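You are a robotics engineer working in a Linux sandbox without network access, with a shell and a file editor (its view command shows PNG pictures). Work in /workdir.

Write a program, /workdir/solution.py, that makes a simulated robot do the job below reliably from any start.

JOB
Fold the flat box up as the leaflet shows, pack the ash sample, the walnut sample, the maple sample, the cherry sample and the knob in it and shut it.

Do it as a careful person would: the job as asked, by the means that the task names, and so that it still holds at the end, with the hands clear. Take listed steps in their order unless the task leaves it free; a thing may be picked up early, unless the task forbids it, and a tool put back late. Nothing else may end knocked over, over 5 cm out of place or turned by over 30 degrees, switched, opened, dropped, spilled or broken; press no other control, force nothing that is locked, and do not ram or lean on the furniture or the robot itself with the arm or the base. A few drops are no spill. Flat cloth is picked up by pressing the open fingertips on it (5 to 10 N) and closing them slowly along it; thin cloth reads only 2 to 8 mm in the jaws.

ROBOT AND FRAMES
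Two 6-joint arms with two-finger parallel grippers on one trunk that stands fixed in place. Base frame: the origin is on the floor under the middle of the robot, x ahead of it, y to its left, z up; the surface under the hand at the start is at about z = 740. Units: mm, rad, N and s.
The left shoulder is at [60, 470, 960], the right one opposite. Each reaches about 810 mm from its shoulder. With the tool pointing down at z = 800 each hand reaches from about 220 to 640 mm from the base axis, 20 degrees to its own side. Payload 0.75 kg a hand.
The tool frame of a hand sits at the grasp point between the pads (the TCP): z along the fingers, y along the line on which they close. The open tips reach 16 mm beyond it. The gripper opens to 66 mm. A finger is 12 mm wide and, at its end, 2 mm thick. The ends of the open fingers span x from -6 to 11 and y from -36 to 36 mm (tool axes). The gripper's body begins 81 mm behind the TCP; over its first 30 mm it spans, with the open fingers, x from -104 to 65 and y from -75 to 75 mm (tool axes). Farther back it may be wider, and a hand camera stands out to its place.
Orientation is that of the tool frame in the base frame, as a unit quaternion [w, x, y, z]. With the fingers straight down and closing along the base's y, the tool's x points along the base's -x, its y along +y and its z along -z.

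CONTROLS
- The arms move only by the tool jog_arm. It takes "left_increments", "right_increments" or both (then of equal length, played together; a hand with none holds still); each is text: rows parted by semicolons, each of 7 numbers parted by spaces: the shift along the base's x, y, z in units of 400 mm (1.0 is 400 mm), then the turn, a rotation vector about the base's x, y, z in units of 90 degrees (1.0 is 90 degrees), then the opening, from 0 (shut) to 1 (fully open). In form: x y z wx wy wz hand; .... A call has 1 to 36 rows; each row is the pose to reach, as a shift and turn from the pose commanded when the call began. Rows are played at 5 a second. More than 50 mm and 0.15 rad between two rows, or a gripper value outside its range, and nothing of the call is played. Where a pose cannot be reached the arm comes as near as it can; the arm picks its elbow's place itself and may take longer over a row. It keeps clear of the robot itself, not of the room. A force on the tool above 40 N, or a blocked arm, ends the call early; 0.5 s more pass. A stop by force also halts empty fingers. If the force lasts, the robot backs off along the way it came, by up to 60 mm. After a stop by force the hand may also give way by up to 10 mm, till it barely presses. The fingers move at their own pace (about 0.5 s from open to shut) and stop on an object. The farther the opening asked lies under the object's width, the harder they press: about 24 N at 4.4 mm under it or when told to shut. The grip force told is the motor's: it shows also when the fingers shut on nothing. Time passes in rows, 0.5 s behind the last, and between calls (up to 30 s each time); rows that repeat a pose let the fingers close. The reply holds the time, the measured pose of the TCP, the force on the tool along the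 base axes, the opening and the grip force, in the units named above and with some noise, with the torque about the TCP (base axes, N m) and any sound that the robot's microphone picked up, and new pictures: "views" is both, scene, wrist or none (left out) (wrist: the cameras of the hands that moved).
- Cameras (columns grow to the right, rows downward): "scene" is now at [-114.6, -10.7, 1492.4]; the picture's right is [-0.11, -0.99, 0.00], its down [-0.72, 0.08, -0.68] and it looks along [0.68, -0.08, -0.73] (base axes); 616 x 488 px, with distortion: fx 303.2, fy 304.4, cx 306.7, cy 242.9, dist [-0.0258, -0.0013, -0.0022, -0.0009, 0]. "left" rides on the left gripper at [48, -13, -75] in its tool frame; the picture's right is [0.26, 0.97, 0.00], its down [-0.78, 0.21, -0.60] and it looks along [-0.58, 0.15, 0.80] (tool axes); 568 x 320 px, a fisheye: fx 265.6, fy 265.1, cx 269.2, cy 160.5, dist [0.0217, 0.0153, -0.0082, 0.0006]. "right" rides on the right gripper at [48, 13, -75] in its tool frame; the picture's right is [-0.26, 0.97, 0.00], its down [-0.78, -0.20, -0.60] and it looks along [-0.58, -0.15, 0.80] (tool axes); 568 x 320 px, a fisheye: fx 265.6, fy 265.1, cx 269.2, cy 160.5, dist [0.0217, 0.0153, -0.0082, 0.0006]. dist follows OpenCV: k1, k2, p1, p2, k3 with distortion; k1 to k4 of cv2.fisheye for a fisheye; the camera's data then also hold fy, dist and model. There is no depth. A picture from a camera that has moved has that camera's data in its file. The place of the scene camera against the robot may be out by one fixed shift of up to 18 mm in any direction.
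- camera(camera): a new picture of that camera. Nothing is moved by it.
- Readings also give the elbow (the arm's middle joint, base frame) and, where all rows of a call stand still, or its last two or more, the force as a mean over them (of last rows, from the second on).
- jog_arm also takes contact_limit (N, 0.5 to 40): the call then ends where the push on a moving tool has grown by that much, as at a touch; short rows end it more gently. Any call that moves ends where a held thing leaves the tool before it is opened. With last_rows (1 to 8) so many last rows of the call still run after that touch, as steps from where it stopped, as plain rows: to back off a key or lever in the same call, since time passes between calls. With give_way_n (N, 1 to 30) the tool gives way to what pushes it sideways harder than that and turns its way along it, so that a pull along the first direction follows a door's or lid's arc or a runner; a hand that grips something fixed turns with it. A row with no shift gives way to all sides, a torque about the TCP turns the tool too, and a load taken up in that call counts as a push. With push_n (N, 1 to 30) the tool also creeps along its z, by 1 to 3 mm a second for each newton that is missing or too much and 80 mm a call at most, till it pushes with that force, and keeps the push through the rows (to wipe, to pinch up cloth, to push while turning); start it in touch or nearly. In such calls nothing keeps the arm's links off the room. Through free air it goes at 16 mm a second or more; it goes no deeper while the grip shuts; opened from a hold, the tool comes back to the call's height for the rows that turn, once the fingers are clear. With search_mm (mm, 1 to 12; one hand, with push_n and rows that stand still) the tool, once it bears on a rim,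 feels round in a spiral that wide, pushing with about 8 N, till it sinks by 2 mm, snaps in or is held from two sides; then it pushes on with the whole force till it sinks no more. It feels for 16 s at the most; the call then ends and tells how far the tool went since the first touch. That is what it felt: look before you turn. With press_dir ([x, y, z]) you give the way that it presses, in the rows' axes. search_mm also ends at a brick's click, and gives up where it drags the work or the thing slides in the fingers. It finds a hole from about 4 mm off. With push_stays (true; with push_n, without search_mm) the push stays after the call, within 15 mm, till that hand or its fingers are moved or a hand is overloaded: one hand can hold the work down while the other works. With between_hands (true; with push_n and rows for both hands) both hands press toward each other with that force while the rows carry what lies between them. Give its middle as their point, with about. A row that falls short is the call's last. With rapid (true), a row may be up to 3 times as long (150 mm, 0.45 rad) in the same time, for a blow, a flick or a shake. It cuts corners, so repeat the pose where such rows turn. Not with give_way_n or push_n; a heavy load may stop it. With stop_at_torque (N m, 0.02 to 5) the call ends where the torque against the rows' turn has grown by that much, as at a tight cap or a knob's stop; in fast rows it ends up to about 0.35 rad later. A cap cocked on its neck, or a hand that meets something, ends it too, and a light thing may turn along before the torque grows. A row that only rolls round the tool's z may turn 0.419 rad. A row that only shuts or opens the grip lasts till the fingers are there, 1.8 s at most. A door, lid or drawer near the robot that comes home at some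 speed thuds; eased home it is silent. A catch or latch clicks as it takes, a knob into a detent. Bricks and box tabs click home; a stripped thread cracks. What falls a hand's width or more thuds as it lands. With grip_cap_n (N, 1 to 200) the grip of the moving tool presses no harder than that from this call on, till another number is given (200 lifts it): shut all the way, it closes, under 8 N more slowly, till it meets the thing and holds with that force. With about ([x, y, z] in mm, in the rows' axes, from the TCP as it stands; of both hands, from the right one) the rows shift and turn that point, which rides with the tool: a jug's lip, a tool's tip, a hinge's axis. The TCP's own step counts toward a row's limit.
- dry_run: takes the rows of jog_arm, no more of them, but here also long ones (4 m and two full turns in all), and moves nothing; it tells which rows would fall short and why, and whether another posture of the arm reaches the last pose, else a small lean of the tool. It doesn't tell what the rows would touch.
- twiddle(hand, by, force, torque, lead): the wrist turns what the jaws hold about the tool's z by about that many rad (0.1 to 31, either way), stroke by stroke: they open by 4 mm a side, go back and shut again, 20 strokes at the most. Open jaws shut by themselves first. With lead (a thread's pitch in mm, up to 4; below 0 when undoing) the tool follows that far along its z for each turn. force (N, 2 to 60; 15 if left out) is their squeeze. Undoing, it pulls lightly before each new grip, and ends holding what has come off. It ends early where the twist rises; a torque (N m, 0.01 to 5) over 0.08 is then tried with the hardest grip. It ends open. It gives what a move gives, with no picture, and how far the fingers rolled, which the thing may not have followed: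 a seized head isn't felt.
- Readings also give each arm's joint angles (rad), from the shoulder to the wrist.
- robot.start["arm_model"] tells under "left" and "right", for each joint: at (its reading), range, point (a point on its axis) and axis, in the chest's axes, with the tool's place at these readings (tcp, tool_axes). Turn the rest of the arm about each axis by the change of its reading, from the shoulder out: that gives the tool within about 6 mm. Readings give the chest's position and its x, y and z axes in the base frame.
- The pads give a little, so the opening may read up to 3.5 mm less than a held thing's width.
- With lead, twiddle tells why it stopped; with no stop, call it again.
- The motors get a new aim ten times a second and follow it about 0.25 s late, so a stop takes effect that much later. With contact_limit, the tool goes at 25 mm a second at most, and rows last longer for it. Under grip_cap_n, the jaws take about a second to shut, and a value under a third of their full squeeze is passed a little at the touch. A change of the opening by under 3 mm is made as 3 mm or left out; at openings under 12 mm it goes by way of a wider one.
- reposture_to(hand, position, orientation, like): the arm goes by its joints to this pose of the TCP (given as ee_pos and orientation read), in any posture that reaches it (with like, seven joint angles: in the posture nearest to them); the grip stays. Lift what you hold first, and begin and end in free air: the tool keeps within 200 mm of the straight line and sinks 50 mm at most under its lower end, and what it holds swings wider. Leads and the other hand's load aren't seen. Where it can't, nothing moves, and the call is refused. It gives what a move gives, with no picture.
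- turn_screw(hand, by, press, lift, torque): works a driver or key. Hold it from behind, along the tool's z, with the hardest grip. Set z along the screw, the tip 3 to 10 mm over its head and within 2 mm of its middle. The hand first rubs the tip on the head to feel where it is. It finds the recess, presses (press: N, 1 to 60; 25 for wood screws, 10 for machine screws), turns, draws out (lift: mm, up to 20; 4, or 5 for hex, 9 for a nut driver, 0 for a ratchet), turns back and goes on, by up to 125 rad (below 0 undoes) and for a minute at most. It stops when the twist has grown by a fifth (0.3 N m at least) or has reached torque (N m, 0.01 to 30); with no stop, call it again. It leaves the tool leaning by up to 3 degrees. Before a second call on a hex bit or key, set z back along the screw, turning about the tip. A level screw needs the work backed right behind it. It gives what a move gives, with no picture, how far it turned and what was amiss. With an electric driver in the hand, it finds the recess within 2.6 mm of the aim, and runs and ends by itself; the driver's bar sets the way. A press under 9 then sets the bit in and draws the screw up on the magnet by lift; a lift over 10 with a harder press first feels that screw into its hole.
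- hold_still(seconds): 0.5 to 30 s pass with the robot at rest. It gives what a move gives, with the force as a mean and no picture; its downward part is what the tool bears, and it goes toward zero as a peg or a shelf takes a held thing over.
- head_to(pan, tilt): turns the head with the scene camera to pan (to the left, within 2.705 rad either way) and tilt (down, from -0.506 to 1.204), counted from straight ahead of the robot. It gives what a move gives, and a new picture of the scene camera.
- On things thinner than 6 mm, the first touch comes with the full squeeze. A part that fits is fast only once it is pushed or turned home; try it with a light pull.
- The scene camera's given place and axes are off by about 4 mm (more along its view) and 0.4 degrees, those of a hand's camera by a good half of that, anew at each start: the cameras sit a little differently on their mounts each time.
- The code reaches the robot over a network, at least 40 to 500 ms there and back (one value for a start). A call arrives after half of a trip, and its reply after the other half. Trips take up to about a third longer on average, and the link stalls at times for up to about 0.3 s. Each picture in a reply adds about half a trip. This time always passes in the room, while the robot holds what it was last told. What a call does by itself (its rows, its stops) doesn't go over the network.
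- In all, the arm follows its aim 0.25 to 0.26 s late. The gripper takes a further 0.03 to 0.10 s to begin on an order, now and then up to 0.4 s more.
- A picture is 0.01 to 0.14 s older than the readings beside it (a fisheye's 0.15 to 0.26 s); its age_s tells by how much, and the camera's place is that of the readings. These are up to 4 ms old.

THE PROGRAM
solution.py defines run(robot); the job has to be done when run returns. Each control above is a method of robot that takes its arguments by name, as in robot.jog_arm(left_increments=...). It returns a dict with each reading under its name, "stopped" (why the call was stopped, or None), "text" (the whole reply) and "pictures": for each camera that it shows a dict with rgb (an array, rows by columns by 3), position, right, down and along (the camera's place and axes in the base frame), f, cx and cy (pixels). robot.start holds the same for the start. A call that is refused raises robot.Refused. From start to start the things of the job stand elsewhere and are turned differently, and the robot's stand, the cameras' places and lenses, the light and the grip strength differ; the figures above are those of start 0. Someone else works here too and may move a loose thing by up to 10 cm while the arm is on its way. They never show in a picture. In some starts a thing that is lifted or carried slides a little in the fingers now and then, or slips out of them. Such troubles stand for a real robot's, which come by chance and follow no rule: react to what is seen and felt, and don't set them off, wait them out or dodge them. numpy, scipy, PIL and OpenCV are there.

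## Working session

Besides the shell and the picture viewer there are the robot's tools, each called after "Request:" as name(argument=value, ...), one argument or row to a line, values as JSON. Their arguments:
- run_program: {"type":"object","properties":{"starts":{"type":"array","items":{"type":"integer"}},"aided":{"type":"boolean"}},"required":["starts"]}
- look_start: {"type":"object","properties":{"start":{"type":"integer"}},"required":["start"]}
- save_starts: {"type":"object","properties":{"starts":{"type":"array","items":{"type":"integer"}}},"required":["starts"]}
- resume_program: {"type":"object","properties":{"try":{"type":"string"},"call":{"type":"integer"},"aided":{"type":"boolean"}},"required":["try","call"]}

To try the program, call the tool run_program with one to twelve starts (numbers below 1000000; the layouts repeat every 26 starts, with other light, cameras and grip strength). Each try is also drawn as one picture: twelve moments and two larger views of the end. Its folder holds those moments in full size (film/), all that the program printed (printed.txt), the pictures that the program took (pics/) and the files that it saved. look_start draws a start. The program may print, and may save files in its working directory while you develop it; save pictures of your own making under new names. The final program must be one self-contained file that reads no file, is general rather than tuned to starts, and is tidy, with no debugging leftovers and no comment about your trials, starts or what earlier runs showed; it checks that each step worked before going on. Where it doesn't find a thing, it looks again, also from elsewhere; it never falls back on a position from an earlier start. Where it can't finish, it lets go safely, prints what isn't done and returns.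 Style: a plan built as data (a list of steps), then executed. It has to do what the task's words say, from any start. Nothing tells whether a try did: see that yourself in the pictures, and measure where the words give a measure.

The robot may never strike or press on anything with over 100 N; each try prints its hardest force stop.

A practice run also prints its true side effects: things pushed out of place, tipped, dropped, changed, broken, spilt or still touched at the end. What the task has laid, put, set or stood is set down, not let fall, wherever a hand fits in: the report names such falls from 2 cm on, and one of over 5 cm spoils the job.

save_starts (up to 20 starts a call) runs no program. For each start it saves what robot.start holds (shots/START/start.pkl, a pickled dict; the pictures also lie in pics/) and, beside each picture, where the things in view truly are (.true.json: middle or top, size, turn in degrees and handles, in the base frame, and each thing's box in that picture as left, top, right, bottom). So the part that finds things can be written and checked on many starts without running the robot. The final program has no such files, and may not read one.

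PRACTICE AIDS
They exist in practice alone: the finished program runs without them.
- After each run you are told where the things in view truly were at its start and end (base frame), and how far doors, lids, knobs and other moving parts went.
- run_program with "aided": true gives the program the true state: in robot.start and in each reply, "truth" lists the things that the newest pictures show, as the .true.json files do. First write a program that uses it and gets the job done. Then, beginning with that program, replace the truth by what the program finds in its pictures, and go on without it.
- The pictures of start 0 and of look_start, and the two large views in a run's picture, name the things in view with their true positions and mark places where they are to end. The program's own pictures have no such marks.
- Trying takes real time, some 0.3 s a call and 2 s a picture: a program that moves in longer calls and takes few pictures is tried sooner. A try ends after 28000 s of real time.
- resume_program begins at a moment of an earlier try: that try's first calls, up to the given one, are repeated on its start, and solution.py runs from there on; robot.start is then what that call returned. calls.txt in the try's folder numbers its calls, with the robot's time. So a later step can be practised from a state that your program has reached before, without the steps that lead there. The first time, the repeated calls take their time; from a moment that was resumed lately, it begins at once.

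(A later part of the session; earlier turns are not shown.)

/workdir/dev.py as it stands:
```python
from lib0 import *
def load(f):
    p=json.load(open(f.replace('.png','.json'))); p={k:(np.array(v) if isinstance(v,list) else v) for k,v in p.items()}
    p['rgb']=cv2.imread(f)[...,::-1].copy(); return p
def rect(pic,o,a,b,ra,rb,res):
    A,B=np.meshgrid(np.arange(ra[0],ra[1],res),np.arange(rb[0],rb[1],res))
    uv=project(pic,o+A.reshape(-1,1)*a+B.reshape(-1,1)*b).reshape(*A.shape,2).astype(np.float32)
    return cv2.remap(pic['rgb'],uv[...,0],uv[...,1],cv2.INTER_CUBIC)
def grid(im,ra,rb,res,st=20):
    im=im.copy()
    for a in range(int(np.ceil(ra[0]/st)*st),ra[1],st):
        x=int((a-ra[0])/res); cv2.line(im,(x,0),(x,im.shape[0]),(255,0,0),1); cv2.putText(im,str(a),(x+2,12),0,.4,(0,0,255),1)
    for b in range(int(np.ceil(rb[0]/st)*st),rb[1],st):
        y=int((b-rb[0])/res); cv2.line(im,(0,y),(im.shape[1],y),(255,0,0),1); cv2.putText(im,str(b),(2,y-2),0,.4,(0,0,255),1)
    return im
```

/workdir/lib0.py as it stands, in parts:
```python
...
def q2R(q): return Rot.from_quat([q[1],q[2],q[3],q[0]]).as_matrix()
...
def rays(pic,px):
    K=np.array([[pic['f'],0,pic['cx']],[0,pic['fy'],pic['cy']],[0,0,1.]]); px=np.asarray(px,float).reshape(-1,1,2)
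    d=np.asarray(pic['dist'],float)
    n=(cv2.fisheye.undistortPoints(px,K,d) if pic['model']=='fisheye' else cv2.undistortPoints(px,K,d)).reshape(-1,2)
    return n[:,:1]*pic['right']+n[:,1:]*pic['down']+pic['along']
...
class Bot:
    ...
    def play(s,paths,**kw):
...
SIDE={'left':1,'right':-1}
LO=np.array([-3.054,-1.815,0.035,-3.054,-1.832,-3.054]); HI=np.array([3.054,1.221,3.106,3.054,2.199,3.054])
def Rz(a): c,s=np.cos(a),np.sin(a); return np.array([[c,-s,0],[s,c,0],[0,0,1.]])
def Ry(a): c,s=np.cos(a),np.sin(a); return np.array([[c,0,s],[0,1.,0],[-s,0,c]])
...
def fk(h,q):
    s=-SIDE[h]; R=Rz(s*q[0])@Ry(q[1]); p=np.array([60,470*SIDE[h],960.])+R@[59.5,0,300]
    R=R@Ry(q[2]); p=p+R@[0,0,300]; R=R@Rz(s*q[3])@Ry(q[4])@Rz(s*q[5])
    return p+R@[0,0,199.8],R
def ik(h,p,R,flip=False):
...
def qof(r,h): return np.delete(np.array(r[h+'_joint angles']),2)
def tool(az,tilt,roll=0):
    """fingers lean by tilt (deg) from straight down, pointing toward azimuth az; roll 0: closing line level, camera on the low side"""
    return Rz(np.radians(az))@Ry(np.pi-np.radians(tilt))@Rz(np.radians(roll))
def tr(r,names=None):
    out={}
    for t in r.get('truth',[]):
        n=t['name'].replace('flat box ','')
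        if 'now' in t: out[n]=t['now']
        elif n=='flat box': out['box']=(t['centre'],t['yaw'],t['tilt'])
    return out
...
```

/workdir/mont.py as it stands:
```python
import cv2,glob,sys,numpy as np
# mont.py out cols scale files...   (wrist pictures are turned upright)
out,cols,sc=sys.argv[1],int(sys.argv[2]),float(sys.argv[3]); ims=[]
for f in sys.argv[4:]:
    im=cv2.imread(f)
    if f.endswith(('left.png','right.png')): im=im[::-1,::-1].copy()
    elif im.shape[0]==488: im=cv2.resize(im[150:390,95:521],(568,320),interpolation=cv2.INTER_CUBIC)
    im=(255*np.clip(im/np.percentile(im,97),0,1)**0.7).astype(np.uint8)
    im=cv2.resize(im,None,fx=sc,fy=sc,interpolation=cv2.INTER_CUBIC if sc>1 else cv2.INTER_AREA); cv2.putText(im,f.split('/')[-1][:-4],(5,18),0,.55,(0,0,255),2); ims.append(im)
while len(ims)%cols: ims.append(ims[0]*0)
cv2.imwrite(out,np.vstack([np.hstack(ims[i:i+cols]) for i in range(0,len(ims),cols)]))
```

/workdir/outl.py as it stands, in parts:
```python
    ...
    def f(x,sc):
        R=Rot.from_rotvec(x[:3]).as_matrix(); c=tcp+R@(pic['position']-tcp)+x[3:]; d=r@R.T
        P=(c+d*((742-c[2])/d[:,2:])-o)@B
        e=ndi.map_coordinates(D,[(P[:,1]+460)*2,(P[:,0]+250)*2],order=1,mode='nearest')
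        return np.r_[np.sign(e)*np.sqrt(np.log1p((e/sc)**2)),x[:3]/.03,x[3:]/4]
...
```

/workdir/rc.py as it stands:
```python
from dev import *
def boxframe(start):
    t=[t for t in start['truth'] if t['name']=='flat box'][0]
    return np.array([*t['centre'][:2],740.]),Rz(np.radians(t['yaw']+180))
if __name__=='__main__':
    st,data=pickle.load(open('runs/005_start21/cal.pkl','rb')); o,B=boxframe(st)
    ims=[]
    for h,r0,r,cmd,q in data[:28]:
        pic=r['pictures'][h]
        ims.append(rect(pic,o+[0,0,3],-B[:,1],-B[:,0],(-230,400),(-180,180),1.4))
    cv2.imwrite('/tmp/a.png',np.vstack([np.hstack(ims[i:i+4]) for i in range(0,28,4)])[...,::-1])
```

```bash
cd /workdir; cat > errm.py <<'E'
from outl import *
np.set_printoptions(precision=2)
H,obs=pickle.load(open('/tmp/fine.pkl','rb'))
def joints(h,q):
    s=-SIDE[h]; p=np.array([60,470*SIDE[h],960.]); Z=np.array([0,0,1.]); Y=np.array([0,1.,0]); out=[(p,s*Z)]
    R=Rz(s*q[0]); out.append((p,R@Y)); R=R@Ry(q[1]); p=p+R@[59.5,0,300]; out.append((p,R@Y))
    R=R@Ry(q[2]); p=p+R@[0,0,300]; out.append((p,s*R@Z)); R=R@Rz(s*q[3]); out.append((p,R@Y)); R=R@Ry(q[4]); out.append((p,s*R@Z))
    return out
def jac(h,q):
    p,R=fk(h,q); return np.array([np.r_[a,np.cross(a,p-c)] for c,a in joints(h,q)]).T
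def grav(h,q):
    J=joints(h,q); p,R=fk(h,q); cs=[(.8,.3*J[1][0]+.7*J[2][0],1),(.35,.7*J[2][0]+.3*J[3][0],2),(.45,.2*J[2][0]+.8*J[3][0],3),(.8,p-120*R[:,2]-8*R[:,0],5)]
    return np.array([sum(np.cross((c-J[i][0])/1000,[0,0,-9.81*m])@J[i][1] for m,c,k in cs if k>=i) for i in range(6)])
def feats(a,kind):
    h=a['h']; q=qof(a['r0'],h); J=jac(h,q); p,R=fk(h,q); F=[]
    if 'j' in kind: F.append(J*.03)
    if 'w' in kind: F.append(np.diag([.03]*3+[5]*3))
    if 'c' in kind: F.append(np.block([[R*.005,np.zeros((3,3))],[np.zeros((3,3)),R*3]]))
    if 'g' in kind: F.append(J*grav(h,q)*[0,.003,.005,.02,.02,.02])
    if 's' in kind: F.append(J*np.tanh(grav(h,q)/.05)*.01)
    if 'f' in kind:
        qc=ik(h,*a['cmd']); F.append(J*np.tanh((qc-q)/.003)*.01)
    if 'e' in kind: F+= [J*np.sin(q)*.01,J*np.cos(q)*.01]
    if 'l' in kind: F.append(np.vstack([np.zeros((3,3)),np.column_stack([joints(h,q)[2][0]-joints(h,q)[1][0],joints(h,q)[3][0]-joints(h,q)[2][0],R[:,2]*200])*.01]))
    return np.hstack(F)
if __name__=='__main__':
  for kind in ('w','j','jw','jc','jwc','jwcg','jwcs','jwcf','jwce','jwcl','jwcgsfel'):
    line=kind
    for s in (0,21,3):
        for h in SIDE:
            A=[a for a in obs if a['s']==s and a['h']==h]; Ws=[]
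            for a in A:
                C=np.linalg.inv(a['J'].T@a['J'])*.5**2+np.diag([.002]*3+[.4]*3)**2; Ws.append(np.linalg.cholesky(np.linalg.inv(C)).T)
            F=[feats(a,kind) for a in A]; n=F[0].shape[1]
            M=np.vstack([w@f for w,f in zip(Ws,F)]+[np.eye(n)]); y=np.concatenate([w@a['x'] for w,a in zip(Ws,A)]+[np.zeros(n)])
            c=np.linalg.lstsq(M,y,rcond=None)[0]; E=np.array([a['x']-f@c for a,f in zip(A,F)])
            line+=' | %.2f %.1f'%(np.median(np.linalg.norm(E[:,:3],axis=1))*57.3,np.median(np.linalg.norm(E[:,3:],axis=1)))
            if kind in('w','jc'): print('   ',s,h,c*([1.72]*3+[5]*3 if kind=='w' else [1.72]*6+[.29]*3+[3]*3))
    print(line)
E
python3 errm.py
```

```text
    0 left [ 2.74 -2.91 -2.8  -3.25 -4.78 -1.7 ]
    0 right [-1.15 -0.37 -1.36 -1.34  0.79 -1.06]
    21 left [ 0.65 -1.71 -2.04 -2.77 -0.56  0.62]
    21 right [ 3.15  0.06 -4.61 -0.96 -1.43  4.61]
    3 left [ 0.71 -0.98 -2.11  0.09 -0.29 -2.2 ]
    3 right [ 1.9  -1.52  0.84 -2.49 -0.2   3.04]
w | 0.89 3.9 | 1.04 4.7 | 0.55 2.0 | 1.17 4.4 | 0.52 1.9 | 0.88 3.6
j | 0.51 2.5 | 0.28 4.7 | 0.42 1.7 | 0.29 3.5 | 0.29 1.7 | 0.31 3.1
jw | 0.21 1.6 | 0.31 4.2 | 0.34 1.6 | 0.22 2.3 | 0.21 1.7 | 0.22 2.3
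    0 left [ 1.27  0.42 -0.6  -4.01  0.42 -0.31 -0.37  0.06  0.01  0.13 -1.39  1.17]
    0 right [ 0.54 -0.26  0.45 -1.92 -0.23  2.94  0.01  0.03  0.08 -0.61  4.85  0.6 ]
    21 left [ 0.5   0.05 -0.11 -1.02 -0.09 -1.6  -0.2  -0.26  0.05  1.83  0.29 -1.28]
    21 right [-1.27 -0.82  1.15  3.34 -1.71  1.66 -0.03 -0.15  0.05  2.03 -1.11 -3.51]
    3 left [ 0.01  0.24 -0.27 -0.39  0.41 -2.13 -0.07  0.02  0.06 -1.71 -0.88  1.08]
    3 right [-0.22 -1.41  1.77  1.43 -2.71 -1.9  -0.03 -0.26 -0.05 -0.27 -3.65 -1.19]
jc | 0.36 1.8 | 0.18 1.1 | 0.27 1.1 | 0.36 3.2 | 0.30 0.7 | 0.28 2.2
jwc | 0.14 0.8 | 0.16 0.9 | 0.13 0.5 | 0.18 1.1 | 0.18 0.6 | 0.15 1.0
jwcg | 0.14 0.8 | 0.14 0.8 | 0.14 0.5 | 0.18 1.0 | 0.17 0.6 | 0.14 1.1
jwcs | 0.14 0.8 | 0.15 0.8 | 0.14 0.5 | 0.19 1.1 | 0.18 0.7 | 0.14 1.1
jwcf | 0.12 0.8 | 0.17 0.8 | 0.13 0.5 | 0.17 1.1 | 0.18 0.6 | 0.14 1.1
jwce | 0.13 0.6 | 0.14 0.7 | 0.14 0.6 | 0.16 1.0 | 0.17 0.6 | 0.15 1.0
jwcl | 0.14 0.8 | 0.16 0.8 | 0.13 0.5 | 0.19 1.1 | 0.18 0.6 | 0.15 1.0
jwcgsfel | 0.12 0.6 | 0.13 0.7 | 0.13 0.6 | 0.15 0.9 | 0.18 0.6 | 0.13 0.8
```

```bash
cd /workdir; cat > errm2.py <<'E'
from errm import *
def F2(a,kind):
    h=a['h']; q=qof(a['r0'],h); J=jac(h,q); p,R=fk(h,q); F=[J*.04,np.block([[R*.004,np.zeros((3,3))],[np.zeros((3,3)),R*2.5]])]
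    Z=np.array([0,0,1.]); F.append(np.array([np.r_[Z,np.cross(Z,p-a['o'])]*.005,[0,0,0,.3,0,0],[0,0,0,0,.3,0]]).T)
    if 't' in kind: F.append(np.vstack([np.zeros((3,3)),np.eye(3)*8]))
    if 'r' in kind: F.append(np.vstack([np.eye(3)*.03,np.zeros((3,3))]))
    if 'T' in kind: F.append(np.vstack([np.zeros((3,3)),R*8]))
    if 'g' in kind: F.append(J*grav(h,q)*[0,.003,.005,.02,.02,.02])
    if 'p' in kind: F.append(np.vstack([np.zeros((3,1)),(J[3:]@a['dq'])[:,None]]))
    return np.hstack(F)
out={}
for kind in ('','t','r','tr','T','tT','g','tg','tTg'):
    line=kind
    for s in (0,21,3):
        for h in SIDE:
            A=[a for a in obs if a['s']==s and a['h']==h]; Ws=[]
            for a in A:
                C=np.linalg.inv(a['J'].T@a['J'])*.5**2+np.diag([.002]*3+[.4]*3)**2; Ws.append(np.linalg.cholesky(np.linalg.inv(C)).T)
            F=[F2(a,kind) for a in A]; n=F[0].shape[1]
            M=np.vstack([w@f for w,f in zip(Ws,F)]+[np.eye(n)]); y=np.concatenate([w@a['x'] for w,a in zip(Ws,A)]+[np.zeros(n)])
            c=np.linalg.lstsq(M,y,rcond=None)[0]; E=np.array([a['x']-f@c for a,f in zip(A,F)])
            line+=' | %.2f %.1f %4.0f'%(np.median(np.linalg.norm(E[:,:3],axis=1))*57.3,np.median(np.linalg.norm(E[:,3:],axis=1)),((M@c-y)**2).sum())
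            if kind in('t','tT'): print('   ',s,h,c[:6]*2.29,c[6:9]*.23,c[9:12]*2.5,c[12]*.29,c[15:]*8)
            if kind=='tT': out[s,h]=(c[:6]*.04,c[15:18]*8,c[9:12]*2.5+c[18:21]*8,c[6:9]*.004,c[12]*.005)
    print(line)
pickle.dump(out,open('calib.pkl','wb'))
E
python3 errm2.py
```

```text
 | 0.28 1.3  222 | 0.17 0.9  153 | 0.18 0.7   79 | 0.26 1.7  710 | 0.23 0.8  100 | 0.21 1.2  583
    0 left [ 1.52  0.1   0.37 -4.11  0.05  0.05] [-0.25  0.01 -0.  ] [ 1.39 -1.43 -1.11] -0.07403788722412336 [ 4.93 -2.8   1.61]
    0 right [ 0.37 -0.52  0.64 -1.91 -0.12  2.82] [0.01 0.   0.03] [-0.45  4.72 -0.82] -0.005673969455901787 [ 0.99  1.78 -2.31]
    21 left [ 0.02 -0.    0.18 -0.93 -0.13 -2.22] [-0.19 -0.28  0.02] [ 2.08  0.74 -1.74] 0.08157947638754491 [-3.1  -4.03  1.02]
    21 right [-0.54 -0.49  0.22  3.24 -1.36  2.52] [-0.05 -0.09  0.03] [ 2.05 -0.17 -4.26] 0.03167922755433634 [-2.67 -6.62 -2.84]
    3 left [-0.19  0.18  0.15 -0.28  0.24 -2.48] [-0.12  0.01  0.02] [-1.63 -0.91  1.46] 0.02772770438233816 [-0.59 -2.04  2.41]
    3 right [-0.24 -0.42  0.22  1.41 -2.34 -1.93] [ 0.11 -0.24 -0.02] [-1.3  -2.31 -2.  ] -0.018108356608454782 [-7.07 -3.82 -1.2 ]
t | 0.14 0.7   91 | 0.18 0.9  116 | 0.15 0.6   46 | 0.29 1.3  447 | 0.20 0.8   67 | 0.13 1.1  190
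r | 0.16 1.2  138 | 0.16 0.9  135 | 0.13 0.7   53 | 0.19 1.5  587 | 0.18 0.6   64 | 0.14 1.1  514
tr | 0.14 0.8   89 | 0.16 0.9  102 | 0.13 0.5   44 | 0.18 1.1  263 | 0.18 0.6   53 | 0.15 1.0  167
T | 0.28 1.3  222 | 0.17 0.9  149 | 0.18 0.7   78 | 0.26 1.7  708 | 0.23 0.8   99 | 0.21 1.2  581
    0 left [ 1.52  0.1   0.37 -4.11  0.05  0.05] [-0.25  0.01 -0.  ] [ 0.13 -0.13 -0.11] -0.07432097975840375 [ 4.97 -2.83  1.54  1.29 -1.31 -1.08]
    0 right [ 0.38 -0.52  0.64 -1.91 -0.12  2.82] [0.01 0.   0.03] [-0.04  0.42 -0.08] -0.005523548464633034 [ 1.    1.77 -2.33 -0.41  4.31 -0.77]
    21 left [ 0.02 -0.    0.18 -0.93 -0.13 -2.22] [-0.19 -0.29  0.02] [ 0.19  0.07 -0.16] 0.08174753005867595 [-3.09 -4.06  0.96  1.91  0.67 -1.64]
    21 right [-0.54 -0.49  0.22  3.24 -1.35  2.52] [-0.05 -0.09  0.03] [ 0.18 -0.02 -0.39] 0.031635403230469816 [-2.66 -6.6  -2.98  1.88 -0.16 -3.99]
    3 left [-0.19  0.19  0.15 -0.28  0.23 -2.48] [-0.12  0.01  0.02] [-0.15 -0.08  0.14] 0.027418118283114284 [-0.59 -2.01  2.49 -1.49 -0.83  1.39]
    3 right [-0.25 -0.42  0.22  1.41 -2.33 -1.93] [ 0.11 -0.24 -0.02] [-0.12 -0.21 -0.18] -0.018226279870850546 [-7.08 -3.81 -1.26 -1.19 -2.11 -1.86]
tT | 0.14 0.7   90 | 0.18 0.9  112 | 0.15 0.6   45 | 0.29 1.3  444 | 0.20 0.8   66 | 0.13 1.1  188
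g | 0.23 1.2  210 | 0.15 0.9  138 | 0.18 0.7   77 | 0.25 1.4  642 | 0.22 0.7   93 | 0.21 1.2  485
tg | 0.13 0.8   84 | 0.14 0.9   99 | 0.14 0.5   43 | 0.26 1.2  360 | 0.18 0.7   63 | 0.15 1.1  179
tTg | 0.13 0.8   83 | 0.14 0.9   95 | 0.14 0.5   42 | 0.26 1.2  356 | 0.17 0.7   62 | 0.15 1.1  177
```

```bash
cd /workdir; cat > fr.py <<'E'
from errm import *
for s in (0,21,3):
  for h in SIDE:
    A=[a for a in obs if a['s']==s and a['h']==h]
    qc=np.array([ik(h,*a['cmd']) for a in A]); q=np.array([qof(a['r0'],h) for a in A]); G=np.array([grav(h,x) for x in q])
    e=(qc-q)[1:]*1000; d=np.sign(qc[1:]-q[:-1]); G=G[1:]; line=f'{s} {h:5s}'
    for j in range(6):
        M=np.c_[d[:,j],G[:,j],np.ones(len(d))]; c=np.linalg.lstsq(M,e[:,j],rcond=None)[0]; line+=' | %4.1f %5.1f %5.1f s%.1f'%(*c,(e[:,j]-M@c).std())
    print(line)
print(np.c_[e,(qc[1:]-q[:-1])][:14])
E
python3 fr.py
```

```text
0 left  |  2.4   0.0   3.4 s5.0 | 13.7  -2.0  10.4 s7.5 |  7.5  29.9 -124.4 s18.0 | -5.9 -104.8 -13.2 s29.6 | -2.8 -29.2   6.1 s19.2 | -4.8 -630.2  18.3 s21.5
0 right |  5.6   0.0   2.9 s6.6 | 12.4  -8.0  46.6 s9.7 |  7.3  28.8 -94.3 s14.1 |  3.3 -47.1  -9.5 s21.1 | -5.5   7.2 -20.1 s20.4 |  6.2 -1456.8  13.8 s17.4
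21 left  |  2.9   0.0  -2.2 s4.8 | 19.0  -9.0  66.3 s10.8 |  5.6 -42.2 157.6 s23.0 |  0.0 -48.1  12.1 s18.6 |  9.3  48.3 -18.1 s22.1 | -0.8 -528.5  -8.7 s13.3
21 right |  2.3   0.0  -0.5 s9.2 | 13.0  -5.6  39.8 s8.7 |  8.3  -1.2   3.1 s15.3 |  3.5 -145.6  -2.5 s26.7 | 11.0  42.6 -19.2 s20.1 | -5.4 662.2  -2.4 s30.7
3 left  |  2.6   0.0   2.6 s6.4 | 19.9 -18.5 138.8 s16.3 | -2.9  94.2 -334.7 s33.6 |  3.2 -16.3  -3.9 s17.4 | -5.6 -208.5  -3.4 s33.3 |  7.1 -126.1  -1.8 s16.3
3 right |  3.4   0.0  -4.6 s8.2 | 11.4  -3.8  22.4 s8.5 |  7.1  14.9 -45.3 s13.1 |  1.9 -43.2   6.1 s37.2 | -3.7 -25.7 -12.9 s17.7 |  5.1 -1409.7  -1.0 s34.8
[[ -9.25   4.12  -7.54  16.34  -8.73 -15.46   0.39   0.19  -0.28  -0.13   0.06  -0.83]
 [ -9.76   3.9  -13.44  19.77   3.39 -19.61  -0.36   0.55  -0.46   0.34   0.03  -0.27]
 [  8.    -5.53 -14.47  -8.22  11.01  -1.04   0.01  -0.21   0.47  -0.23  -0.13  -0.91]
 [ -8.51 -13.76   9.69  28.23 -20.46 -27.02   0.03  -0.33   0.39  -0.    -0.44   1.53]
 [ -7.24  -3.5    4.75  15.83 -11.53  -9.89   0.15   0.7   -1.19  -0.03   0.82  -0.05]
 [  2.23 -15.71   9.7    6.64  -5.44 -10.46   0.14  -0.82   0.89   0.22  -0.54  -1.12]
 [ -5.11  -2.32  13.02  -4.63  -7.61 -11.63  -0.95  -0.48   0.57   0.43   0.02  -1.17]
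 [  8.02  15.41  29.82 -91.3  -31.73  89.     0.63   0.35   0.14  -1.41  -0.46  -0.6 ]
 [ -6.4  -15.15  19.72 -20.   -55.93  17.38  -0.35  -0.1   -0.07   0.53   0.13  -1.07]
 [ 11.85  13.76 -13.52 -58.76  -7.2   67.74   0.37   0.45  -0.23   0.27  -0.54   1.98]
 [  4.28 -25.21  20.61 -29.57 -46.41  21.9   -0.22  -0.33  -0.13  -0.19   0.62  -1.31]
 [  5.6   -8.99  29.09 -23.26 -60.11  21.74  -0.59  -0.23   0.44   0.32  -0.34  -0.09]
 [  6.91  11.5   -6.51 -46.33 -17.29  45.72   0.46   0.36  -0.19  -0.44  -0.04   0.95]
 [-11.64   7.26   0.48  22.52 -10.41 -21.11   0.13  -0.14   0.18   0.19   0.07   1.9 ]]
```

```bash
cd /workdir; cat >> lib0.py <<'E'
def R2q(R): x,y,z,w=Rot.from_matrix(R).as_quat(); return [float(w),float(x),float(y),float(z)]
def repost(b,h,q):
    p,R=fk(h,q); b.last=b.r.reposture_to(hand=h,position=[float(v) for v in p],orientation=R2q(R),like=[float(v) for v in np.insert(q,2,0)]); b.cmd[h][:2]=p,R
    if b.last['stopped']: print('STOPPED',b.last['stopped'])
E
cat > e4.py <<'E'
def run(robot):
    b=Bot(robot); log=[]
    for h,p,R in (('right',(400,-100,850),tool(50,25)),('left',(400,-30,850),tool(-55,40,60))):
        q0=ik(h,np.array(p,float),R); repost(b,h,q0); print(b.last['text'][:60],b.last['time'],(qof(b.last,h)-q0)*1000)
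        for j in range(6):
            for a in [*range(10,51,10),*range(40,-51,-10),*range(-40,1,10)]:
                q=q0.copy(); q[j]+=a/1000
                b.play({h:[(*fk(h,q),1)]}); log.append((h,j,a,(qof(b.last,h)-q0)*1000,b.last[h+'_contact_force'],b.last['time']))
        r=robot.hold_still(seconds=3); print((qof(r,h)-qof(b.last,h))*1000)
        repost(b,h,ik(h,np.array([300,300*SIDE[h],1000.]),tool(0,0)))
    pickle.dump(log,open('log.pkl','wb'))
E
cat lib0.py e4.py > solution.py
```

```text
(no output)
```

Request:
run_program(
  starts=[21],
)

```text
start 21: the program ran to its end; ended at 245 s after 246 calls; force stops 0; side effects: none; picture: runs/006_start21/film.png
truly, at the start (base frame, mm): flat box middle [431.0, -215.0, 741.0], turned -179.0 degrees; ash sample middle [331.0, 35.0, 749.0], turned -56.0 degrees; flat box inside top [432.0, -216.0, 743.0], turned -179.0 degrees; walnut sample middle [426.0, 51.0, 749.0], turned -94.0 degrees; maple sample middle [598.0, 55.0, 749.0], turned -74.0 degrees; cherry sample middle [415.0, 126.0, 749.0], turned -91.0 degrees; knob middle [515.0, 127.0, 754.0], turned -86.0 degrees; flat box right front ear middle [313.0, -98.0, 741.0], turned to -0.0 degrees (shut 90.0, open 0.0); flat box front wall middle [430.0, -97.0, 741.0], turned to -0.0 degrees (shut 90.0, open 0.0); flat box wall top middle [430.0, -68.0, 741.0], turned to -0.0 degrees (shut 90.0, open 0.0); flat box right side middle [314.0, -216.0, 741.0], turned to 0.0 degrees (shut 90.0, open 0.0); flat box inner wall middle [429.0, -40.0, 741.0], turned to -0.0 degrees (shut 90.0, open 0.0); flat box left front ear middle [547.0, -96.0, 741.0], turned to -0.0 degrees (shut 90.0, open 0.0); flat box right back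 ear middle [316.0, -333.0, 741.0], turned to 0.0 degrees (shut 90.0, open 0.0); flat box left side middle [549.0, -213.0, 741.0], turned to 0.0 degrees (shut 90.0, open 0.0); flat box back wall middle [433.0, -332.0, 741.0], turned to -0.0 degrees (shut 90.0, open 0.0)
truly, at the end (base frame, mm): flat box middle [431.0, -215.0, 741.0], turned -179.0 degrees; ash sample middle [331.0, 35.0, 749.0], turned -56.0 degrees; flat box inside top [432.0, -216.0, 743.0], turned -179.0 degrees; walnut sample middle [426.0, 51.0, 749.0], turned -94.0 degrees; maple sample middle [598.0, 55.0, 749.0], turned -74.0 degrees; cherry sample middle [415.0, 126.0, 749.0], turned -91.0 degrees; knob middle [515.0, 127.0, 754.0], turned -86.0 degrees; flat box right back ear middle [316.0, -333.0, 741.0], turned to 0.0 degrees (shut 90.0, open 0.0); flat box right side middle [314.0, -216.0, 741.0], turned to 0.0 degrees (shut 90.0, open 0.0); flat box back wall middle [433.0, -332.0, 741.0], turned to -0.0 degrees (shut 90.0, open 0.0); flat box right lid wing middle [327.0, -448.0, 741.0], turned to 0.0 degrees (shut 90.0, open 0.0); flat box right front ear middle [313.0, -98.0, 741.0], turned to -0.0 degrees (shut 90.0, open 0.0); flat box lid middle [434.0, -444.0, 741.0], turned to 0.0 degrees (shut 90.0, open 0.0); flat box front wall middle [430.0, -97.0, 741.0], turned to -0.0 degrees (shut 90.0, open 0.0); flat box left back ear middle [550.0, -330.0, 741.0], turned to 0.0 degrees (shut 90.0, open 0.0); flat box wall top middle [430.0, -68.0, 741.0], turned to -0.0 degrees (shut 90.0, open 0.0)
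truly, parts that move: flat box right front ear turns from 90 (shut) to 0 (open) degrees: -0 at the start, -0 to -0 on the way, -0 at the end; flat box front wall turns from 90 (shut) to 0 (open) degrees: -0 at the start, -0 to -0 on the way, -0 at the end; flat box wall top turns from 90 (shut) to 0 (open) degrees: -0 at the start, -0 to -0 on the way, -0 at the end; flat box right side turns from 90 (shut) to 0 (open) degrees: 0 at the start, 0 to 0 on the way, 0 at the end; flat box inner wall turns from 90 (shut) to 0 (open) degrees: -0 at the start, -0 to -0 on the way, -0 at the end; flat box left front ear turns from 90 (shut) to 0 (open) degrees: -0 at the start, -0 to -0 on the way, -0 at the end; flat box right back ear turns from 90 (shut) to 0 (open) degrees: 0 at the start, 0 to 0 on the way, 0 at the end; flat box left side turns from 90 (shut) to 0 (open) degrees: 0 at the start, 0 to 0 on the way, 0 at the end
time: 2.1
left_ee_pos: [329.4, 713.5, 1039.1]
left_orientati 2.1 [ 5.5  9.8 -4.4  1.2 11.3 -1.9]
[ 0.  0.  0. -3. -2.  3.]
time: 125.2
left_ee_pos: [396.6, -22.9, 837.1]
left_orientat 125.2 [-1.3  9.9 15.8 -1.5 12.6 -1. ]
[0. 0. 0. 2. 0. 0.]
```

```bash
cd /workdir; python3 -c "
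import pickle,numpy as np
np.set_printoptions(precision=0,suppress=True,linewidth=220)
L=pickle.load(open('runs/006_start21/log.pkl','rb'))
for h in('right','left'):
  for j in range(6):
    A=[l for l in L if l[0]==h and l[1]==j]; Q=np.array([l[3] for l in A]); a=np.array([l[2] for l in A])
    print(h,j,(Q[:,j]-a).round().astype(int),'others',np.ptp(Q,axis=0))
print(a); print([l[5] for l in L[:5]])
"
```

```text
right 0 [-5 -6 -8 -7 -2  8  4  2  5  8  8  6  5  6  4 -6 -5 -5 -3 -6] others [94.  0.  0. 18.  7. 19.]
right 1 [ 5  6  8  5  7 17 27 34 32 33 36 34 31 34 34 24 14 11 10  5] others [ 4. 73.  3. 18. 14. 15.]
right 2 [ 2  2 -3  0  2 12 20 18 12 15 15 16 17 20 16  6  3  2  6  6] others [ 2.  4. 86. 15. 14. 19.]
right 3 [  0  -3  -1  -1  -2   5  13   4  -2   6 -10  -5   6  -8  -5  -6  -8  -7  -5  -4] others [  0.   0.   0. 103.   7.  16.]
right 4 [-1 -1 -7  0  4  9  3 10  4 14 12 10  7  7 12  4  2 -1 -4 -2] others [ 0.  2.  2. 14. 92.  5.]
right 5 [ -8 -18 -11 -14  -6   4  10   6   8   2   2   6   8   4  12   2 -12   1  -4  -8] others [ 0.  0.  0. 16. 11. 86.]
left 0 [-6 -6 -7 -3 -2  6  5  8  6  6  5  3  2  7  2 -5 -1 -2 -4 -5] others [96.  1.  2. 30.  9. 35.]
left 1 [ 7  3  6  6  8 18 28 35 34 36 33 35 36 39 37 25 15 10 11 13] others [ 4. 73.  3. 40. 12. 39.]
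left 2 [ 1  3  4  6  5 15 12 19 15 20 16 17 16 16 19  9  4  1 -2  2] others [ 0.  0. 86. 34. 14. 33.]
left 3 [  5  -2   0 -10 -14   2 -12  12  19   1   0  12   1   9  16 -10 -15 -21  -3 -10] others [ 0.  0.  7. 92.  9. 31.]
left 4 [-4 -2 -1 -1  2 13 13 14 14 10  6 14 12 11 14  8  1  4 -3 -4] others [ 0.  0.  0. 32. 89. 28.]
left 5 [-13  -6 -16 -17  -4 -12  -5   1  10   7  17  -6  -3  -3  -2 -14  -4 -14   9   9] others [  0.   0.   0.  28.  12. 100.]
[ 10  20  30  40  50  40  30  20  10   0 -10 -20 -30 -40 -50 -40 -30 -20 -10   0]
[3.1, 4.0, 5.0, 5.9, 6.9]
```

```bash
cd /workdir
cat > lib1.py <<'E'
BAND=np.array([5.5,14,7.5,5,6,8])/1000
TIP=np.array([2.5,0,16.])
class Arm:
    def __init__(s,h,start,cal):
        s.h=h; s.dq,s.t,s.w=[np.array(c,float) for c in cal]; s.W=Rot.from_rotvec(s.w).as_matrix()
        s.q=qof(start,h); s.cmd=(np.array(start[h+'_ee_pos'],float),q2R(start[h+'_orientation'])); s.grip=start[h+'_finger_gap']/66
        s.bias=np.array([0,-20,-9,0,-5,0])/1000; s.d=np.zeros(6); s.read(start)
    def read(s,r):
        q=qof(r,s.h); p=np.array(r[s.h+'_ee_pos']); J=np.array([(fk(s.h,q+e)[0]-fk(s.h,q)[0])*1e4 for e in np.eye(6)*1e-4]).T
        s.m=q+np.linalg.pinv(J)@(p-fk(s.h,q)[0]); s.F=np.array(r.get(s.h+'_mean force',r[s.h+'_contact_force'])); s.gap=r[s.h+'_finger_gap']
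    def pose(s,q,pt=TIP):
        p,R=fk(s.h,q+s.dq); R=s.W@R; return p+s.t+R@pt,R
    def now(s,pt=TIP): return s.pose(s.m,pt)
    def solve(s,p,R,pt=TIP,near=None):
        c=[ik(s.h,np.asarray(p,float)-R@pt-s.t,s.W.T@R,f) for f in (False,True)]
        if c[0] is None: raise ValueError(f'{s.h} cannot reach {p}')
        q=(c[0] if near is None else min(c,key=lambda a:np.abs(a-near).sum()))-s.dq
        if (q<LO).any() or (q>HI).any(): raise ValueError(f'{s.h} joint limit {p} {q}')
        return q
class Bot2:
    def __init__(s,robot,cal):
        s.r=robot; s.last=robot.start; s.a={h:Arm(h,robot.start,cal[h]) for h in SIDE}
    def play(s,paths,grip={},hold=1,learn=True,**kw):
        rows={}; n=max(len(p) for p in paths.values())
        for h,pa in paths.items():
            a=s.a[h]; rows[h]=[]; a.grip=grip.get(h,a.grip)
            for q in list(pa)+[pa[-1]]*(n-len(pa)+hold):
                a.d=np.clip(a.d+(q-a.q)/.002,-1,1); a.q=q; rows[h].append(fk(h,q+a.bias+BAND*a.d))
        for i in range(0,n+hold,36):
            k=dict(kw)
            if i+36<n+hold: k.pop('views',None)
            for h in rows:
                a=s.a[h]; p0,R0=a.cmd
                k[h+'_increments']='; '.join(' '.join('%.5f'%v for v in [*((p-p0)/400),*(Rot.from_matrix(R@R0.T).as_rotvec()/(np.pi/2)),a.grip]) for p,R in rows[h][i:i+36]); a.cmd=rows[h][i:i+36][-1]
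            s.last=s.r.jog_arm(**k)
            for a in s.a.values(): a.read(s.last)
            for l in s.last['text'].split('\n'):
                if 'sound' in l or 'hear' in l or 'short' in l or 'click' in l: print('   >>',l)
            if s.last['stopped']:
                print('STOPPED',s.last['stopped'])
                for h in rows: a=s.a[h]; a.cmd=fk(h,a.m); a.q=a.m.copy(); a.d*=0
                return s.last
        if learn:
            for h in rows: a=s.a[h]; a.bias+=(a.q-a.m)*[.8,.8,.8,.4,.6,.4]
        return s.last
    def jpath(s,h,q):
        q0=s.a[h].q; n=1
        while True:
            P=[fk(h,q0+(q-q0)*k/n) for k in range(n+1)]
            if np.abs(q-q0).max()/n<.2 and all(np.linalg.norm(a[0]-c[0])<28 and Rot.from_matrix(a[1]@c[1].T).magnitude()<.085 for a,c in zip(P,P[1:])): return [q0+(q-q0)*k/n for k in range(1,n+1)]
            n+=1
    def lpath(s,h,way,pt=TIP,step=8):
        a=s.a[h]; p0,R0=a.pose(a.q,pt); out=[]; q=a.q
        for p,R in way:
            R=R0 if R is None else R; p=np.asarray(p,float); w=Rot.from_matrix(R@R0.T).as_rotvec(); n=int(max(np.linalg.norm(p-p0)/step,np.linalg.norm(w)/.06))+1
            for k in range(1,n+1): q=a.solve(p0+(p-p0)*k/n,Rot.from_rotvec(w*k/n).as_matrix()@R0,pt,q); out.append(q)
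            p0,R0=p,R
        return out
    def jgo(s,h,p,R,pt=TIP,g=None,**kw): return s.play({h:s.jpath(h,s.a[h].solve(p,R,pt))},{} if g is None else {h:g},hold=2,**kw)
    def lgo(s,h,p,R=None,pt=TIP,g=None,step=8,**kw): return s.play({h:s.lpath(h,[(p,R)],pt,step)},{} if g is None else {h:g},**kw)
    def rel(s,h,d,pt=TIP,**kw): return s.lgo(h,s.a[h].pose(s.a[h].q,pt)[0]+d,None,pt,**kw)
    def touch(s,h,force=4,pt=TIP,step=1.5,far=25):
        a=s.a[h]; s.rel(h,[0,0,-2]); F0=a.F[2]
        for k in range(int(far/step)):
            s.rel(h,[0,0,-step],learn=False,hold=2)
            if a.F[2]-F0>force: break
        print('touch',h,a.now(pt)[0],'aim',a.pose(a.q,pt)[0],'F',a.F,F0); return a.now(pt)[0]
E
cat > mkcal.py <<'E'
from errm import *
import sys
def F2(a):
    h=a['h']; q=qof(a['r0'],h); J=jac(h,q); p,R=fk(h,q)
    return np.hstack([J*.04,np.diag([.015]*3+[8]*3),np.block([[R*.004,np.zeros((3,3))],[np.zeros((3,3)),R*2.5]])])
out={}
for s in (0,21,3):
    out[s]={}
    for h in SIDE:
        A=[a for a in obs if a['s']==s and a['h']==h]; Ws=[np.linalg.cholesky(np.linalg.inv(np.linalg.inv(a['J'].T@a['J'])*.25+np.diag([.002]*3+[.4]*3)**2)).T for a in A]
        M=np.vstack([w@F2(a) for w,a in zip(Ws,A)]+[np.eye(18)]); y=np.concatenate([w@a['x'] for w,a in zip(Ws,A)]+[np.zeros(18)])
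        c=np.linalg.lstsq(M,y,rcond=None)[0]; out[s][h]=[(c[:6]*.04).round(5).tolist(),(c[9:12]*8).round(2).tolist(),(c[6:9]*.015).round(5).tolist()]
open('cals.py','w').write('CALS='+repr(out)+'\n'); print(out)
E
python3 mkcal.py
cat > e5.py <<'E'
def run(robot):
    b=Bot2(robot,CALS[21]); t=[t for t in robot.start['truth'] if t['name']=='flat box'][0]
    o=np.array([*t['centre'][:2],740.]); yaw=t['yaw']+180; B=Rz(np.radians(yaw)); W=lambda *p:o+B@p
    r=b.a['right']; l=b.a['left']
    # A: wedge at the back ear's end, nothing held
    g=.3; pt=TIP+[0,33*g+1,0]; R=tool(90+yaw,52,90)
    print('low finger',(R@[0,1,0]))
    if (R@[0,1,0])[2]>0: pt=pt*[1,-1,1]
    b.jgo('right',W(-122,-162,100),R,pt,g); b.lgo('right',W(-122,-162,10),R,pt,step=20); print(r.now(pt)[0]-W(-122,-162,10)); b.rel('right',[0,0,-2]); print(r.now(pt)[0]-W(-122,-162,8))
    b.touch('right',3,pt); robot.camera(camera='right')
    for k in range(7):
        b.rel('right',B@[0,4,0],learn=False,hold=2,views='wrist' if k in(3,6) else 'none'); print((r.now(pt)[0]-o)@B,r.F,tr(b.last))
    b.rel('right',[0,-10,0],learn=False); b.rel('right',[0,0,30])
    t=tr(robot.camera(camera='scene'))['box']; o=np.array([*t[0][:2],740.]); yaw=t[1]+180; B=Rz(np.radians(yaw))
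    # B: left holds the side down
    RL=tool(-70,35,0)
    b.jgo('left',W(-117,30,100),RL,g=0); b.lgo('left',W(-117,30,12),RL,step=20); b.touch('left',10)
    b.lgo('right',W(-122,-162,10),R,pt,step=20); b.touch('right',3,pt)
    for k in range(6):
        b.rel('right',B@[0,4,0],learn=False,hold=2,views='wrist' if k in(5,) else 'none'); print((r.now(pt)[0]-o)@B,r.F,l.F,tr(b.last))
    for k in range(8):
        b.rel('right',B@[0,1,3],learn=False,hold=2,views='both' if k in(3,7) else 'none'); print((r.now(pt)[0]-o)@B,r.F,l.F,tr(b.last))
E
cat lib0.py lib1.py cals.py e5.py > solution.py
```

```text
{0: {'left': [[0.02687, 0.00083, 0.00571, -0.07126, 0.00093, 0.00228], [5.23, -2.29, 0.84], [0.00237, -9e-05, -0.00232]], 'right': [[0.00806, -0.00695, 0.0115, -0.03507, -0.00194, 0.04738], [1.39, 1.51, -1.65], [0.00309, -0.0023, -0.00416]]}, 21: {'left': [[-0.00139, -0.00071, 0.00178, -0.01687, -0.00266, -0.03946], [-4.6, -4.28, 0.42], [0.00148, 0.0025, 0.00022]], 'right': [[-0.00812, -0.00763, -0.00115, 0.04726, -0.02201, 0.04306], [-3.9, -6.51, -3.12], [0.00909, 0.00739, -0.00569]]}, 3: {'left': [[0.00026, 0.00256, 0.00331, -0.00162, 0.00535, -0.04143], [1.67, -1.08, 1.64], [0.00148, -0.00459, 0.00235]], 'right': [[-0.00496, -0.00452, 0.0035, 0.0242, -0.03943, -0.03208], [-7.0, -3.38, -0.5], [0.00275, -0.00396, 0.00195]]}}
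```

Request:
run_program(
  starts=[21],
  aided=true,
)

```text
start 21: the program ran to its end; ended at 94 s after 62 calls; force stops 0; side effects: sample box right side is still touched; sample box right back ear is still touched; picture: runs/007_start21/film.png
truly, at the start (base frame, mm): flat box middle [431.0, -215.0, 741.0], turned -179.0 degrees; ash sample middle [331.0, 35.0, 749.0], turned -56.0 degrees; flat box inside top [432.0, -216.0, 743.0], turned -179.0 degrees; walnut sample middle [426.0, 51.0, 749.0], turned -94.0 degrees; maple sample middle [598.0, 55.0, 749.0], turned -74.0 degrees; cherry sample middle [415.0, 126.0, 749.0], turned -91.0 degrees; knob middle [515.0, 127.0, 754.0], turned -86.0 degrees; flat box right front ear middle [313.0, -98.0, 741.0], turned to -0.0 degrees (shut 90.0, open 0.0); flat box front wall middle [430.0, -97.0, 741.0], turned to -0.0 degrees (shut 90.0, open 0.0); flat box wall top middle [430.0, -68.0, 741.0], turned to -0.0 degrees (shut 90.0, open 0.0); flat box right side middle [314.0, -216.0, 741.0], turned to 0.0 degrees (shut 90.0, open 0.0); flat box inner wall middle [429.0, -40.0, 741.0], turned to -0.0 degrees (shut 90.0, open 0.0); flat box left front ear middle [547.0, -96.0, 741.0], turned to -0.0 degrees (shut 90.0, open 0.0); flat box right back ear middle [316.0, -333.0, 741.0], turned to 0.0 degrees (shut 90.0, open 0.0); flat box left side middle [549.0, -213.0, 741.0], turned to 0.0 degrees (shut 90.0, open 0.0); flat box back wall middle [433.0, -332.0, 741.0], turned to -0.0 degrees (shut 90.0, open 0.0)
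truly, at the end (base frame, mm): flat box middle [445.0, -205.0, 741.0], turned 178.0 degrees; ash sample middle [331.0, 35.0, 749.0], turned -56.0 degrees; walnut sample middle [426.0, 51.0, 749.0], turned -94.0 degrees; maple sample middle [598.0, 55.0, 749.0], turned -74.0 degrees; cherry sample middle [415.0, 126.0, 749.0], turned -91.0 degrees; knob middle [515.0, 127.0, 754.0], turned -86.0 degrees; flat box right side middle [328.0, -200.0, 741.0], turned to -0.0 degrees (shut 90.0, open 0.0); flat box right back ear middle [323.0, -314.0, 753.0], turned to 24.5 degrees (shut 90.0, open 0.0); flat box right front ear middle [333.0, -82.0, 742.0], turned to 0.0 degrees (shut 90.0, open 0.0); flat box right lid wing middle [328.0, -433.0, 742.0], turned to 0.0 degrees (shut 90.0, open 0.0); flat box back wall middle [440.0, -322.0, 741.0], turned to 0.0 degrees (shut 90.0, open 0.0); flat box front wall middle [450.0, -88.0, 742.0], turned to 0.0 degrees (shut 90.0, open 0.0); flat box lid middle [435.0, -434.0, 742.0], turned to -0.0 degrees (shut 90.0, open 0.0); flat box wall top middle [451.0, -59.0, 742.0], turned to -0.0 degrees (shut 90.0, open 0.0); flat box inner wall middle [452.0, -30.0, 742.0], turned to -0.0 degrees (shut 90.0, open 0.0); flat box lid flap middle [430.0, -541.0, 742.0], turned to 0.0 degrees (shut 90.0, open 0.0)
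truly, parts that move: flat box right front ear turns from 90 (shut) to 0 (open) degrees: -0 at the start, -0 to -0 on the way, 0 at the end; flat box front wall turns from 90 (shut) to 0 (open) degrees: -0 at the start, -0 to -0 on the way, 0 at the end; flat box wall top turns from 90 (shut) to 0 (open) degrees: -0 at the start, -0 to -0 on the way, -0 at the end; flat box right side turns from 90 (shut) to 0 (open) degrees: 0 at the start, 0 to 0 on the way, -0 at the end; flat box inner wall turns from 90 (shut) to 0 (open) degrees: -0 at the start, -0 to -0 on the way, -0 at the end; flat box left front ear turns from 90 (shut) to 0 (open) degrees: -0 at the start, -0 to -0 on the way, 0 at the end; flat box right back ear turns from 90 (shut) to 0 (open) degrees: 0 at the start, 0 to 24.5 on the way, 24.5 at the end; flat box left side turns from 90 (shut) to 0 (open) degrees: 0 at the start, 0 to 0 on the way, 0 at the end
ght back ear': 0.3, 'right lid wing': 0.0, 'right front ear': 0.0, 'back wall': -0.0, 'lid': 0.0, 'front wall': 0.0, 'wall top': -0.0, 'inner wall': -0.0}
[-112.8 -149.7    2. ] [  1.3 -13.7  -2.9] [-4.1 10.9 14. ] {'box': ([444.0, -206.0, 742.0], 178.0, 0), 'right side': -0.0, 'right back ear': 1.6, 'right lid wing': 0.0, 'right front ear': 0.0, 'back wall': 0.0, 'lid': -0.0, 'front wall': 0.0, 'wall top': -0.0, 'inner wall': -0.0}
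[-112.6 -149.5    5. ] [  0.8 -13.1  -2.6] [-3.9 10.1 14. ] {'box': ([444.0, -206.0, 742.0], 178.0, 0), 'right side': -0.0, 'right back ear': 4.6, 'right lid wing': 0.0, 'right front ear': 0.0, 'back wall': 0.0, 'lid': -0.0, 'front wall': 0.0, 'wall top': -0.0, 'inner wall': -0.0}
[-112.4 -149.2    8.2] [  0.8 -14.8  -2. ] [-3.4 10.8 13.7] {'box': ([444.0, -206.0, 742.0], 178.0, 0), 'right side': -0.0, 'right back ear': 7.5, 'right lid wing': 0.0, 'right front ear': 0.0, 'back wall': 0.0, 'lid': -0.0, 'front wall': 0.0, 'wall top': -0.0, 'inner wall': -0.0}
[-112.2 -148.4   12. ] [  0.7 -14.7  -1. ] [-4.3 10.7 13.7] {'box': ([444.0, -206.0, 741.0], 178.0, 0), 'right side': -0.0, 'right back ear': 9.7, 'right front ear': 0.0, 'right lid wing': 0.0, 'back wall': 0.0, 'lid': -0.0, 'front wall': 0.0, 'wall top': -0.0, 'inner wall': -0.0, 'lid flap': 0.0}
[-112.  -147.2   14.2] [  0.5 -15.4  -0.5] [-3.7 11.  14.4] {'box': ([444.0, -205.0, 741.0], 178.0, 0), 'right side': -0.0, 'right back ear': 11.9, 'right front ear': 0.0, 'right lid wing': 0.0, 'back wall': 0.0, 'lid': -0.0, 'front wall': 0.0, 'wall top': -0.0, 'inner wall': -0.0, 'lid flap': 0.0}
[-112.2 -146.    18.3] [ -0.2 -15.3   0.4] [-3.7 10.6 13.3] {'box': ([444.0, -205.0, 741.0], 178.0, 0), 'right side': -0.0, 'right back ear': 16.0, 'right front ear': 0.0, 'right lid wing': 0.0, 'back wall': 0.0, 'front wall': 0.0, 'lid': -0.0, 'wall top': -0.0, 'inner wall': -0.0, 'lid flap': 0.0}
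[-112.  -144.6   21.6] [ -0.3 -15.    1.1] [-3.5 10.1 13.2] {'box': ([445.0, -205.0, 741.0], 178.0, 0), 'right side': -0.0, 'right back ear': 19.7, 'right front ear': 0.0, 'right lid wing': 0.0, 'back wall': 0.0, 'front wall': 0.0, 'lid': -0.0, 'wall top': -0.0, 'inner wall': -0.0, 'lid flap': 0.0}
[-111.8 -142.6   26.2] [ -0.8 -14.5   2.9] [-3.3 10.1 12.4] {'box': ([445.0, -205.0, 741.0], 178.0, 0), 'right side': -0.0, 'right back ear': 24.4, 'right front ear': 0.0, 'right lid wing': 0.0, 'back wall': 0.0, 'front wall': 0.0, 'lid': -0.0, 'wall top': -0.0, 'inner wall': -0.0, 'lid flap': 0.0}
```

```bash
cd /workdir; sed -E "s/'(right front ear|front wall|wall top|inner wall|lid flap|lid|back wall)': -?0.0,? ?//g" runs/007_start21/printed.txt | head -20 | cut -c1-220; python3 mont.py /tmp/a.png 3 1 $(ls runs/007_start21/pics/*.png | tail -n +4 | grep -v left)
```

```text
low finger [-0.   0.6  0.8]
[-2.  -1.9  0.2]
[-0.4 -0.9 -0.5]
touch right [ 311.1 -378.5  740.3] aim [ 311.8 -379.1  738.5] F [-3.8 -2.5  7.7] 2.0
[-121.9 -161.1    0.3] [-1.6 -7.6  9. ] {'box': ([431.0, -215.0, 741.0], -179.0, 0), 'right back ear': 0.0, 'right lid wing': 0.0, 'right side': 0.0, 'left lid wing': 0.0, 'left back ear': 0.0, }
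[-120.8 -159.4    0.2] [ -0.9 -11.2   9.5] {'box': ([431.0, -215.0, 741.0], -179.0, 0), 'right back ear': 0.0, 'right lid wing': 0.0, 'right side': 0.0, 'left lid wing': 0.0, 'left back ear': 0.0, }
[-121.8 -147.8    0.4] [ 1.2 -1.6  0.9] {'box': ([432.0, -214.0, 742.0], -179.0, 0), 'right back ear': 0.0, 'right lid wing': 0.0, 'right side': -0.0, 'left back ear': 0.0, 'left lid wing': 0.0, }
[-121.2 -144.3    0.7] [ 1.4 -1.2 -0.4] {'box': ([432.0, -212.0, 742.0], 180.0, 0), 'right back ear': 0.0, 'right lid wing': 0.0, 'right side': -0.0, 'left back ear': 0.0, 'left lid wing': 0.0, }
[-121.5 -140.1    0.4] [ 1.4 -1.1 -0.7] {'box': ([433.0, -209.0, 742.0], 179.0, 0), 'right back ear': 0.0, 'right lid wing': 0.0, 'right side': -0.0, 'left back ear': 0.0, 'left lid wing': 0.0, }
[-121.3 -135.6    0.5] [ 1.5 -1.2 -2.6] {'box': ([434.0, -206.0, 742.0], 178.0, 0), 'right back ear': 0.0, 'right lid wing': 0.0, 'right side': -0.0, 'left back ear': 0.0, 'left lid wing': 0.0, }
[-121.5 -132.4    0.5] [ 1.9 -1.  -2.4] {'box': ([435.0, -204.0, 742.0], 178.0, 0), 'right back ear': 0.0, 'right lid wing': 0.0, 'right side': -0.0, 'left back ear': 0.0, 'left lid wing': 0.0, }
touch left [ 323.1 -179.7  746.9] aim [ 319.1 -169.9  726. ] F [-4.1  8.6 12.6] 2.7
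touch right [ 309.8 -362.5  740.1] aim [ 307.4 -361.6  739. ] F [-2.4 -2.3  9.8] 1.6
[-119.5 -162.7    0.2] [-3.7 -9.4 12.1] [-3.9  7.9 11.8] {'box': ([439.0, -212.0, 742.0], 178.0, 0), 'right side': -0.0, 'right back ear': 0.0, 'right lid wing': 0.0, }
[-118.3 -161.7   -0.2] [ -1.9 -13.7  13.7] [-4.3  7.9 11.7] {'box': ([439.0, -212.0, 742.0], 178.0, 0), 'right side': -0.0, 'right back ear': 0.0, 'right lid wing': 0.0, }
[-116.3 -159.1    0.1] [ -2.  -13.5  13.3] [-3.7  7.5 12.2] {'box': ([439.0, -212.0, 742.0], 178.0, 0), 'right back ear': 0.0, 'right side': -0.0, 'right lid wing': 0.0, }
[-114.8 -157.3    0.2] [ -1.2 -15.5  11.4] [-5.  11.2 14.6] {'box': ([440.0, -212.0, 742.0], 178.0, 0), 'right back ear': 0.2, 'right side': -0.0, 'right lid wing': 0.0, }
[-113.  -153.3    0.4] [ -0.7 -15.3  11. ] [-4.1 10.4 13.9] {'box': ([442.0, -208.0, 742.0], 178.0, 0), 'right back ear': 0.3, 'right side': -0.0, 'right lid wing': 0.0, }
[-112.  -150.8    0.4] [ -0.2 -16.1  11.2] [-4.1 11.4 14.8] {'box': ([444.0, -206.0, 741.0], 178.0, 0), 'right side': -0.0, 'right back ear': 0.3, 'right lid wing': 0.0, }
[-112.8 -149.7    2. ] [  1.3 -13.7  -2.9] [-4.1 10.9 14. ] {'box': ([444.0, -206.0, 742.0], 178.0, 0), 'right side': -0.0, 'right back ear': 1.6, 'right lid wing': 0.0, }
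```

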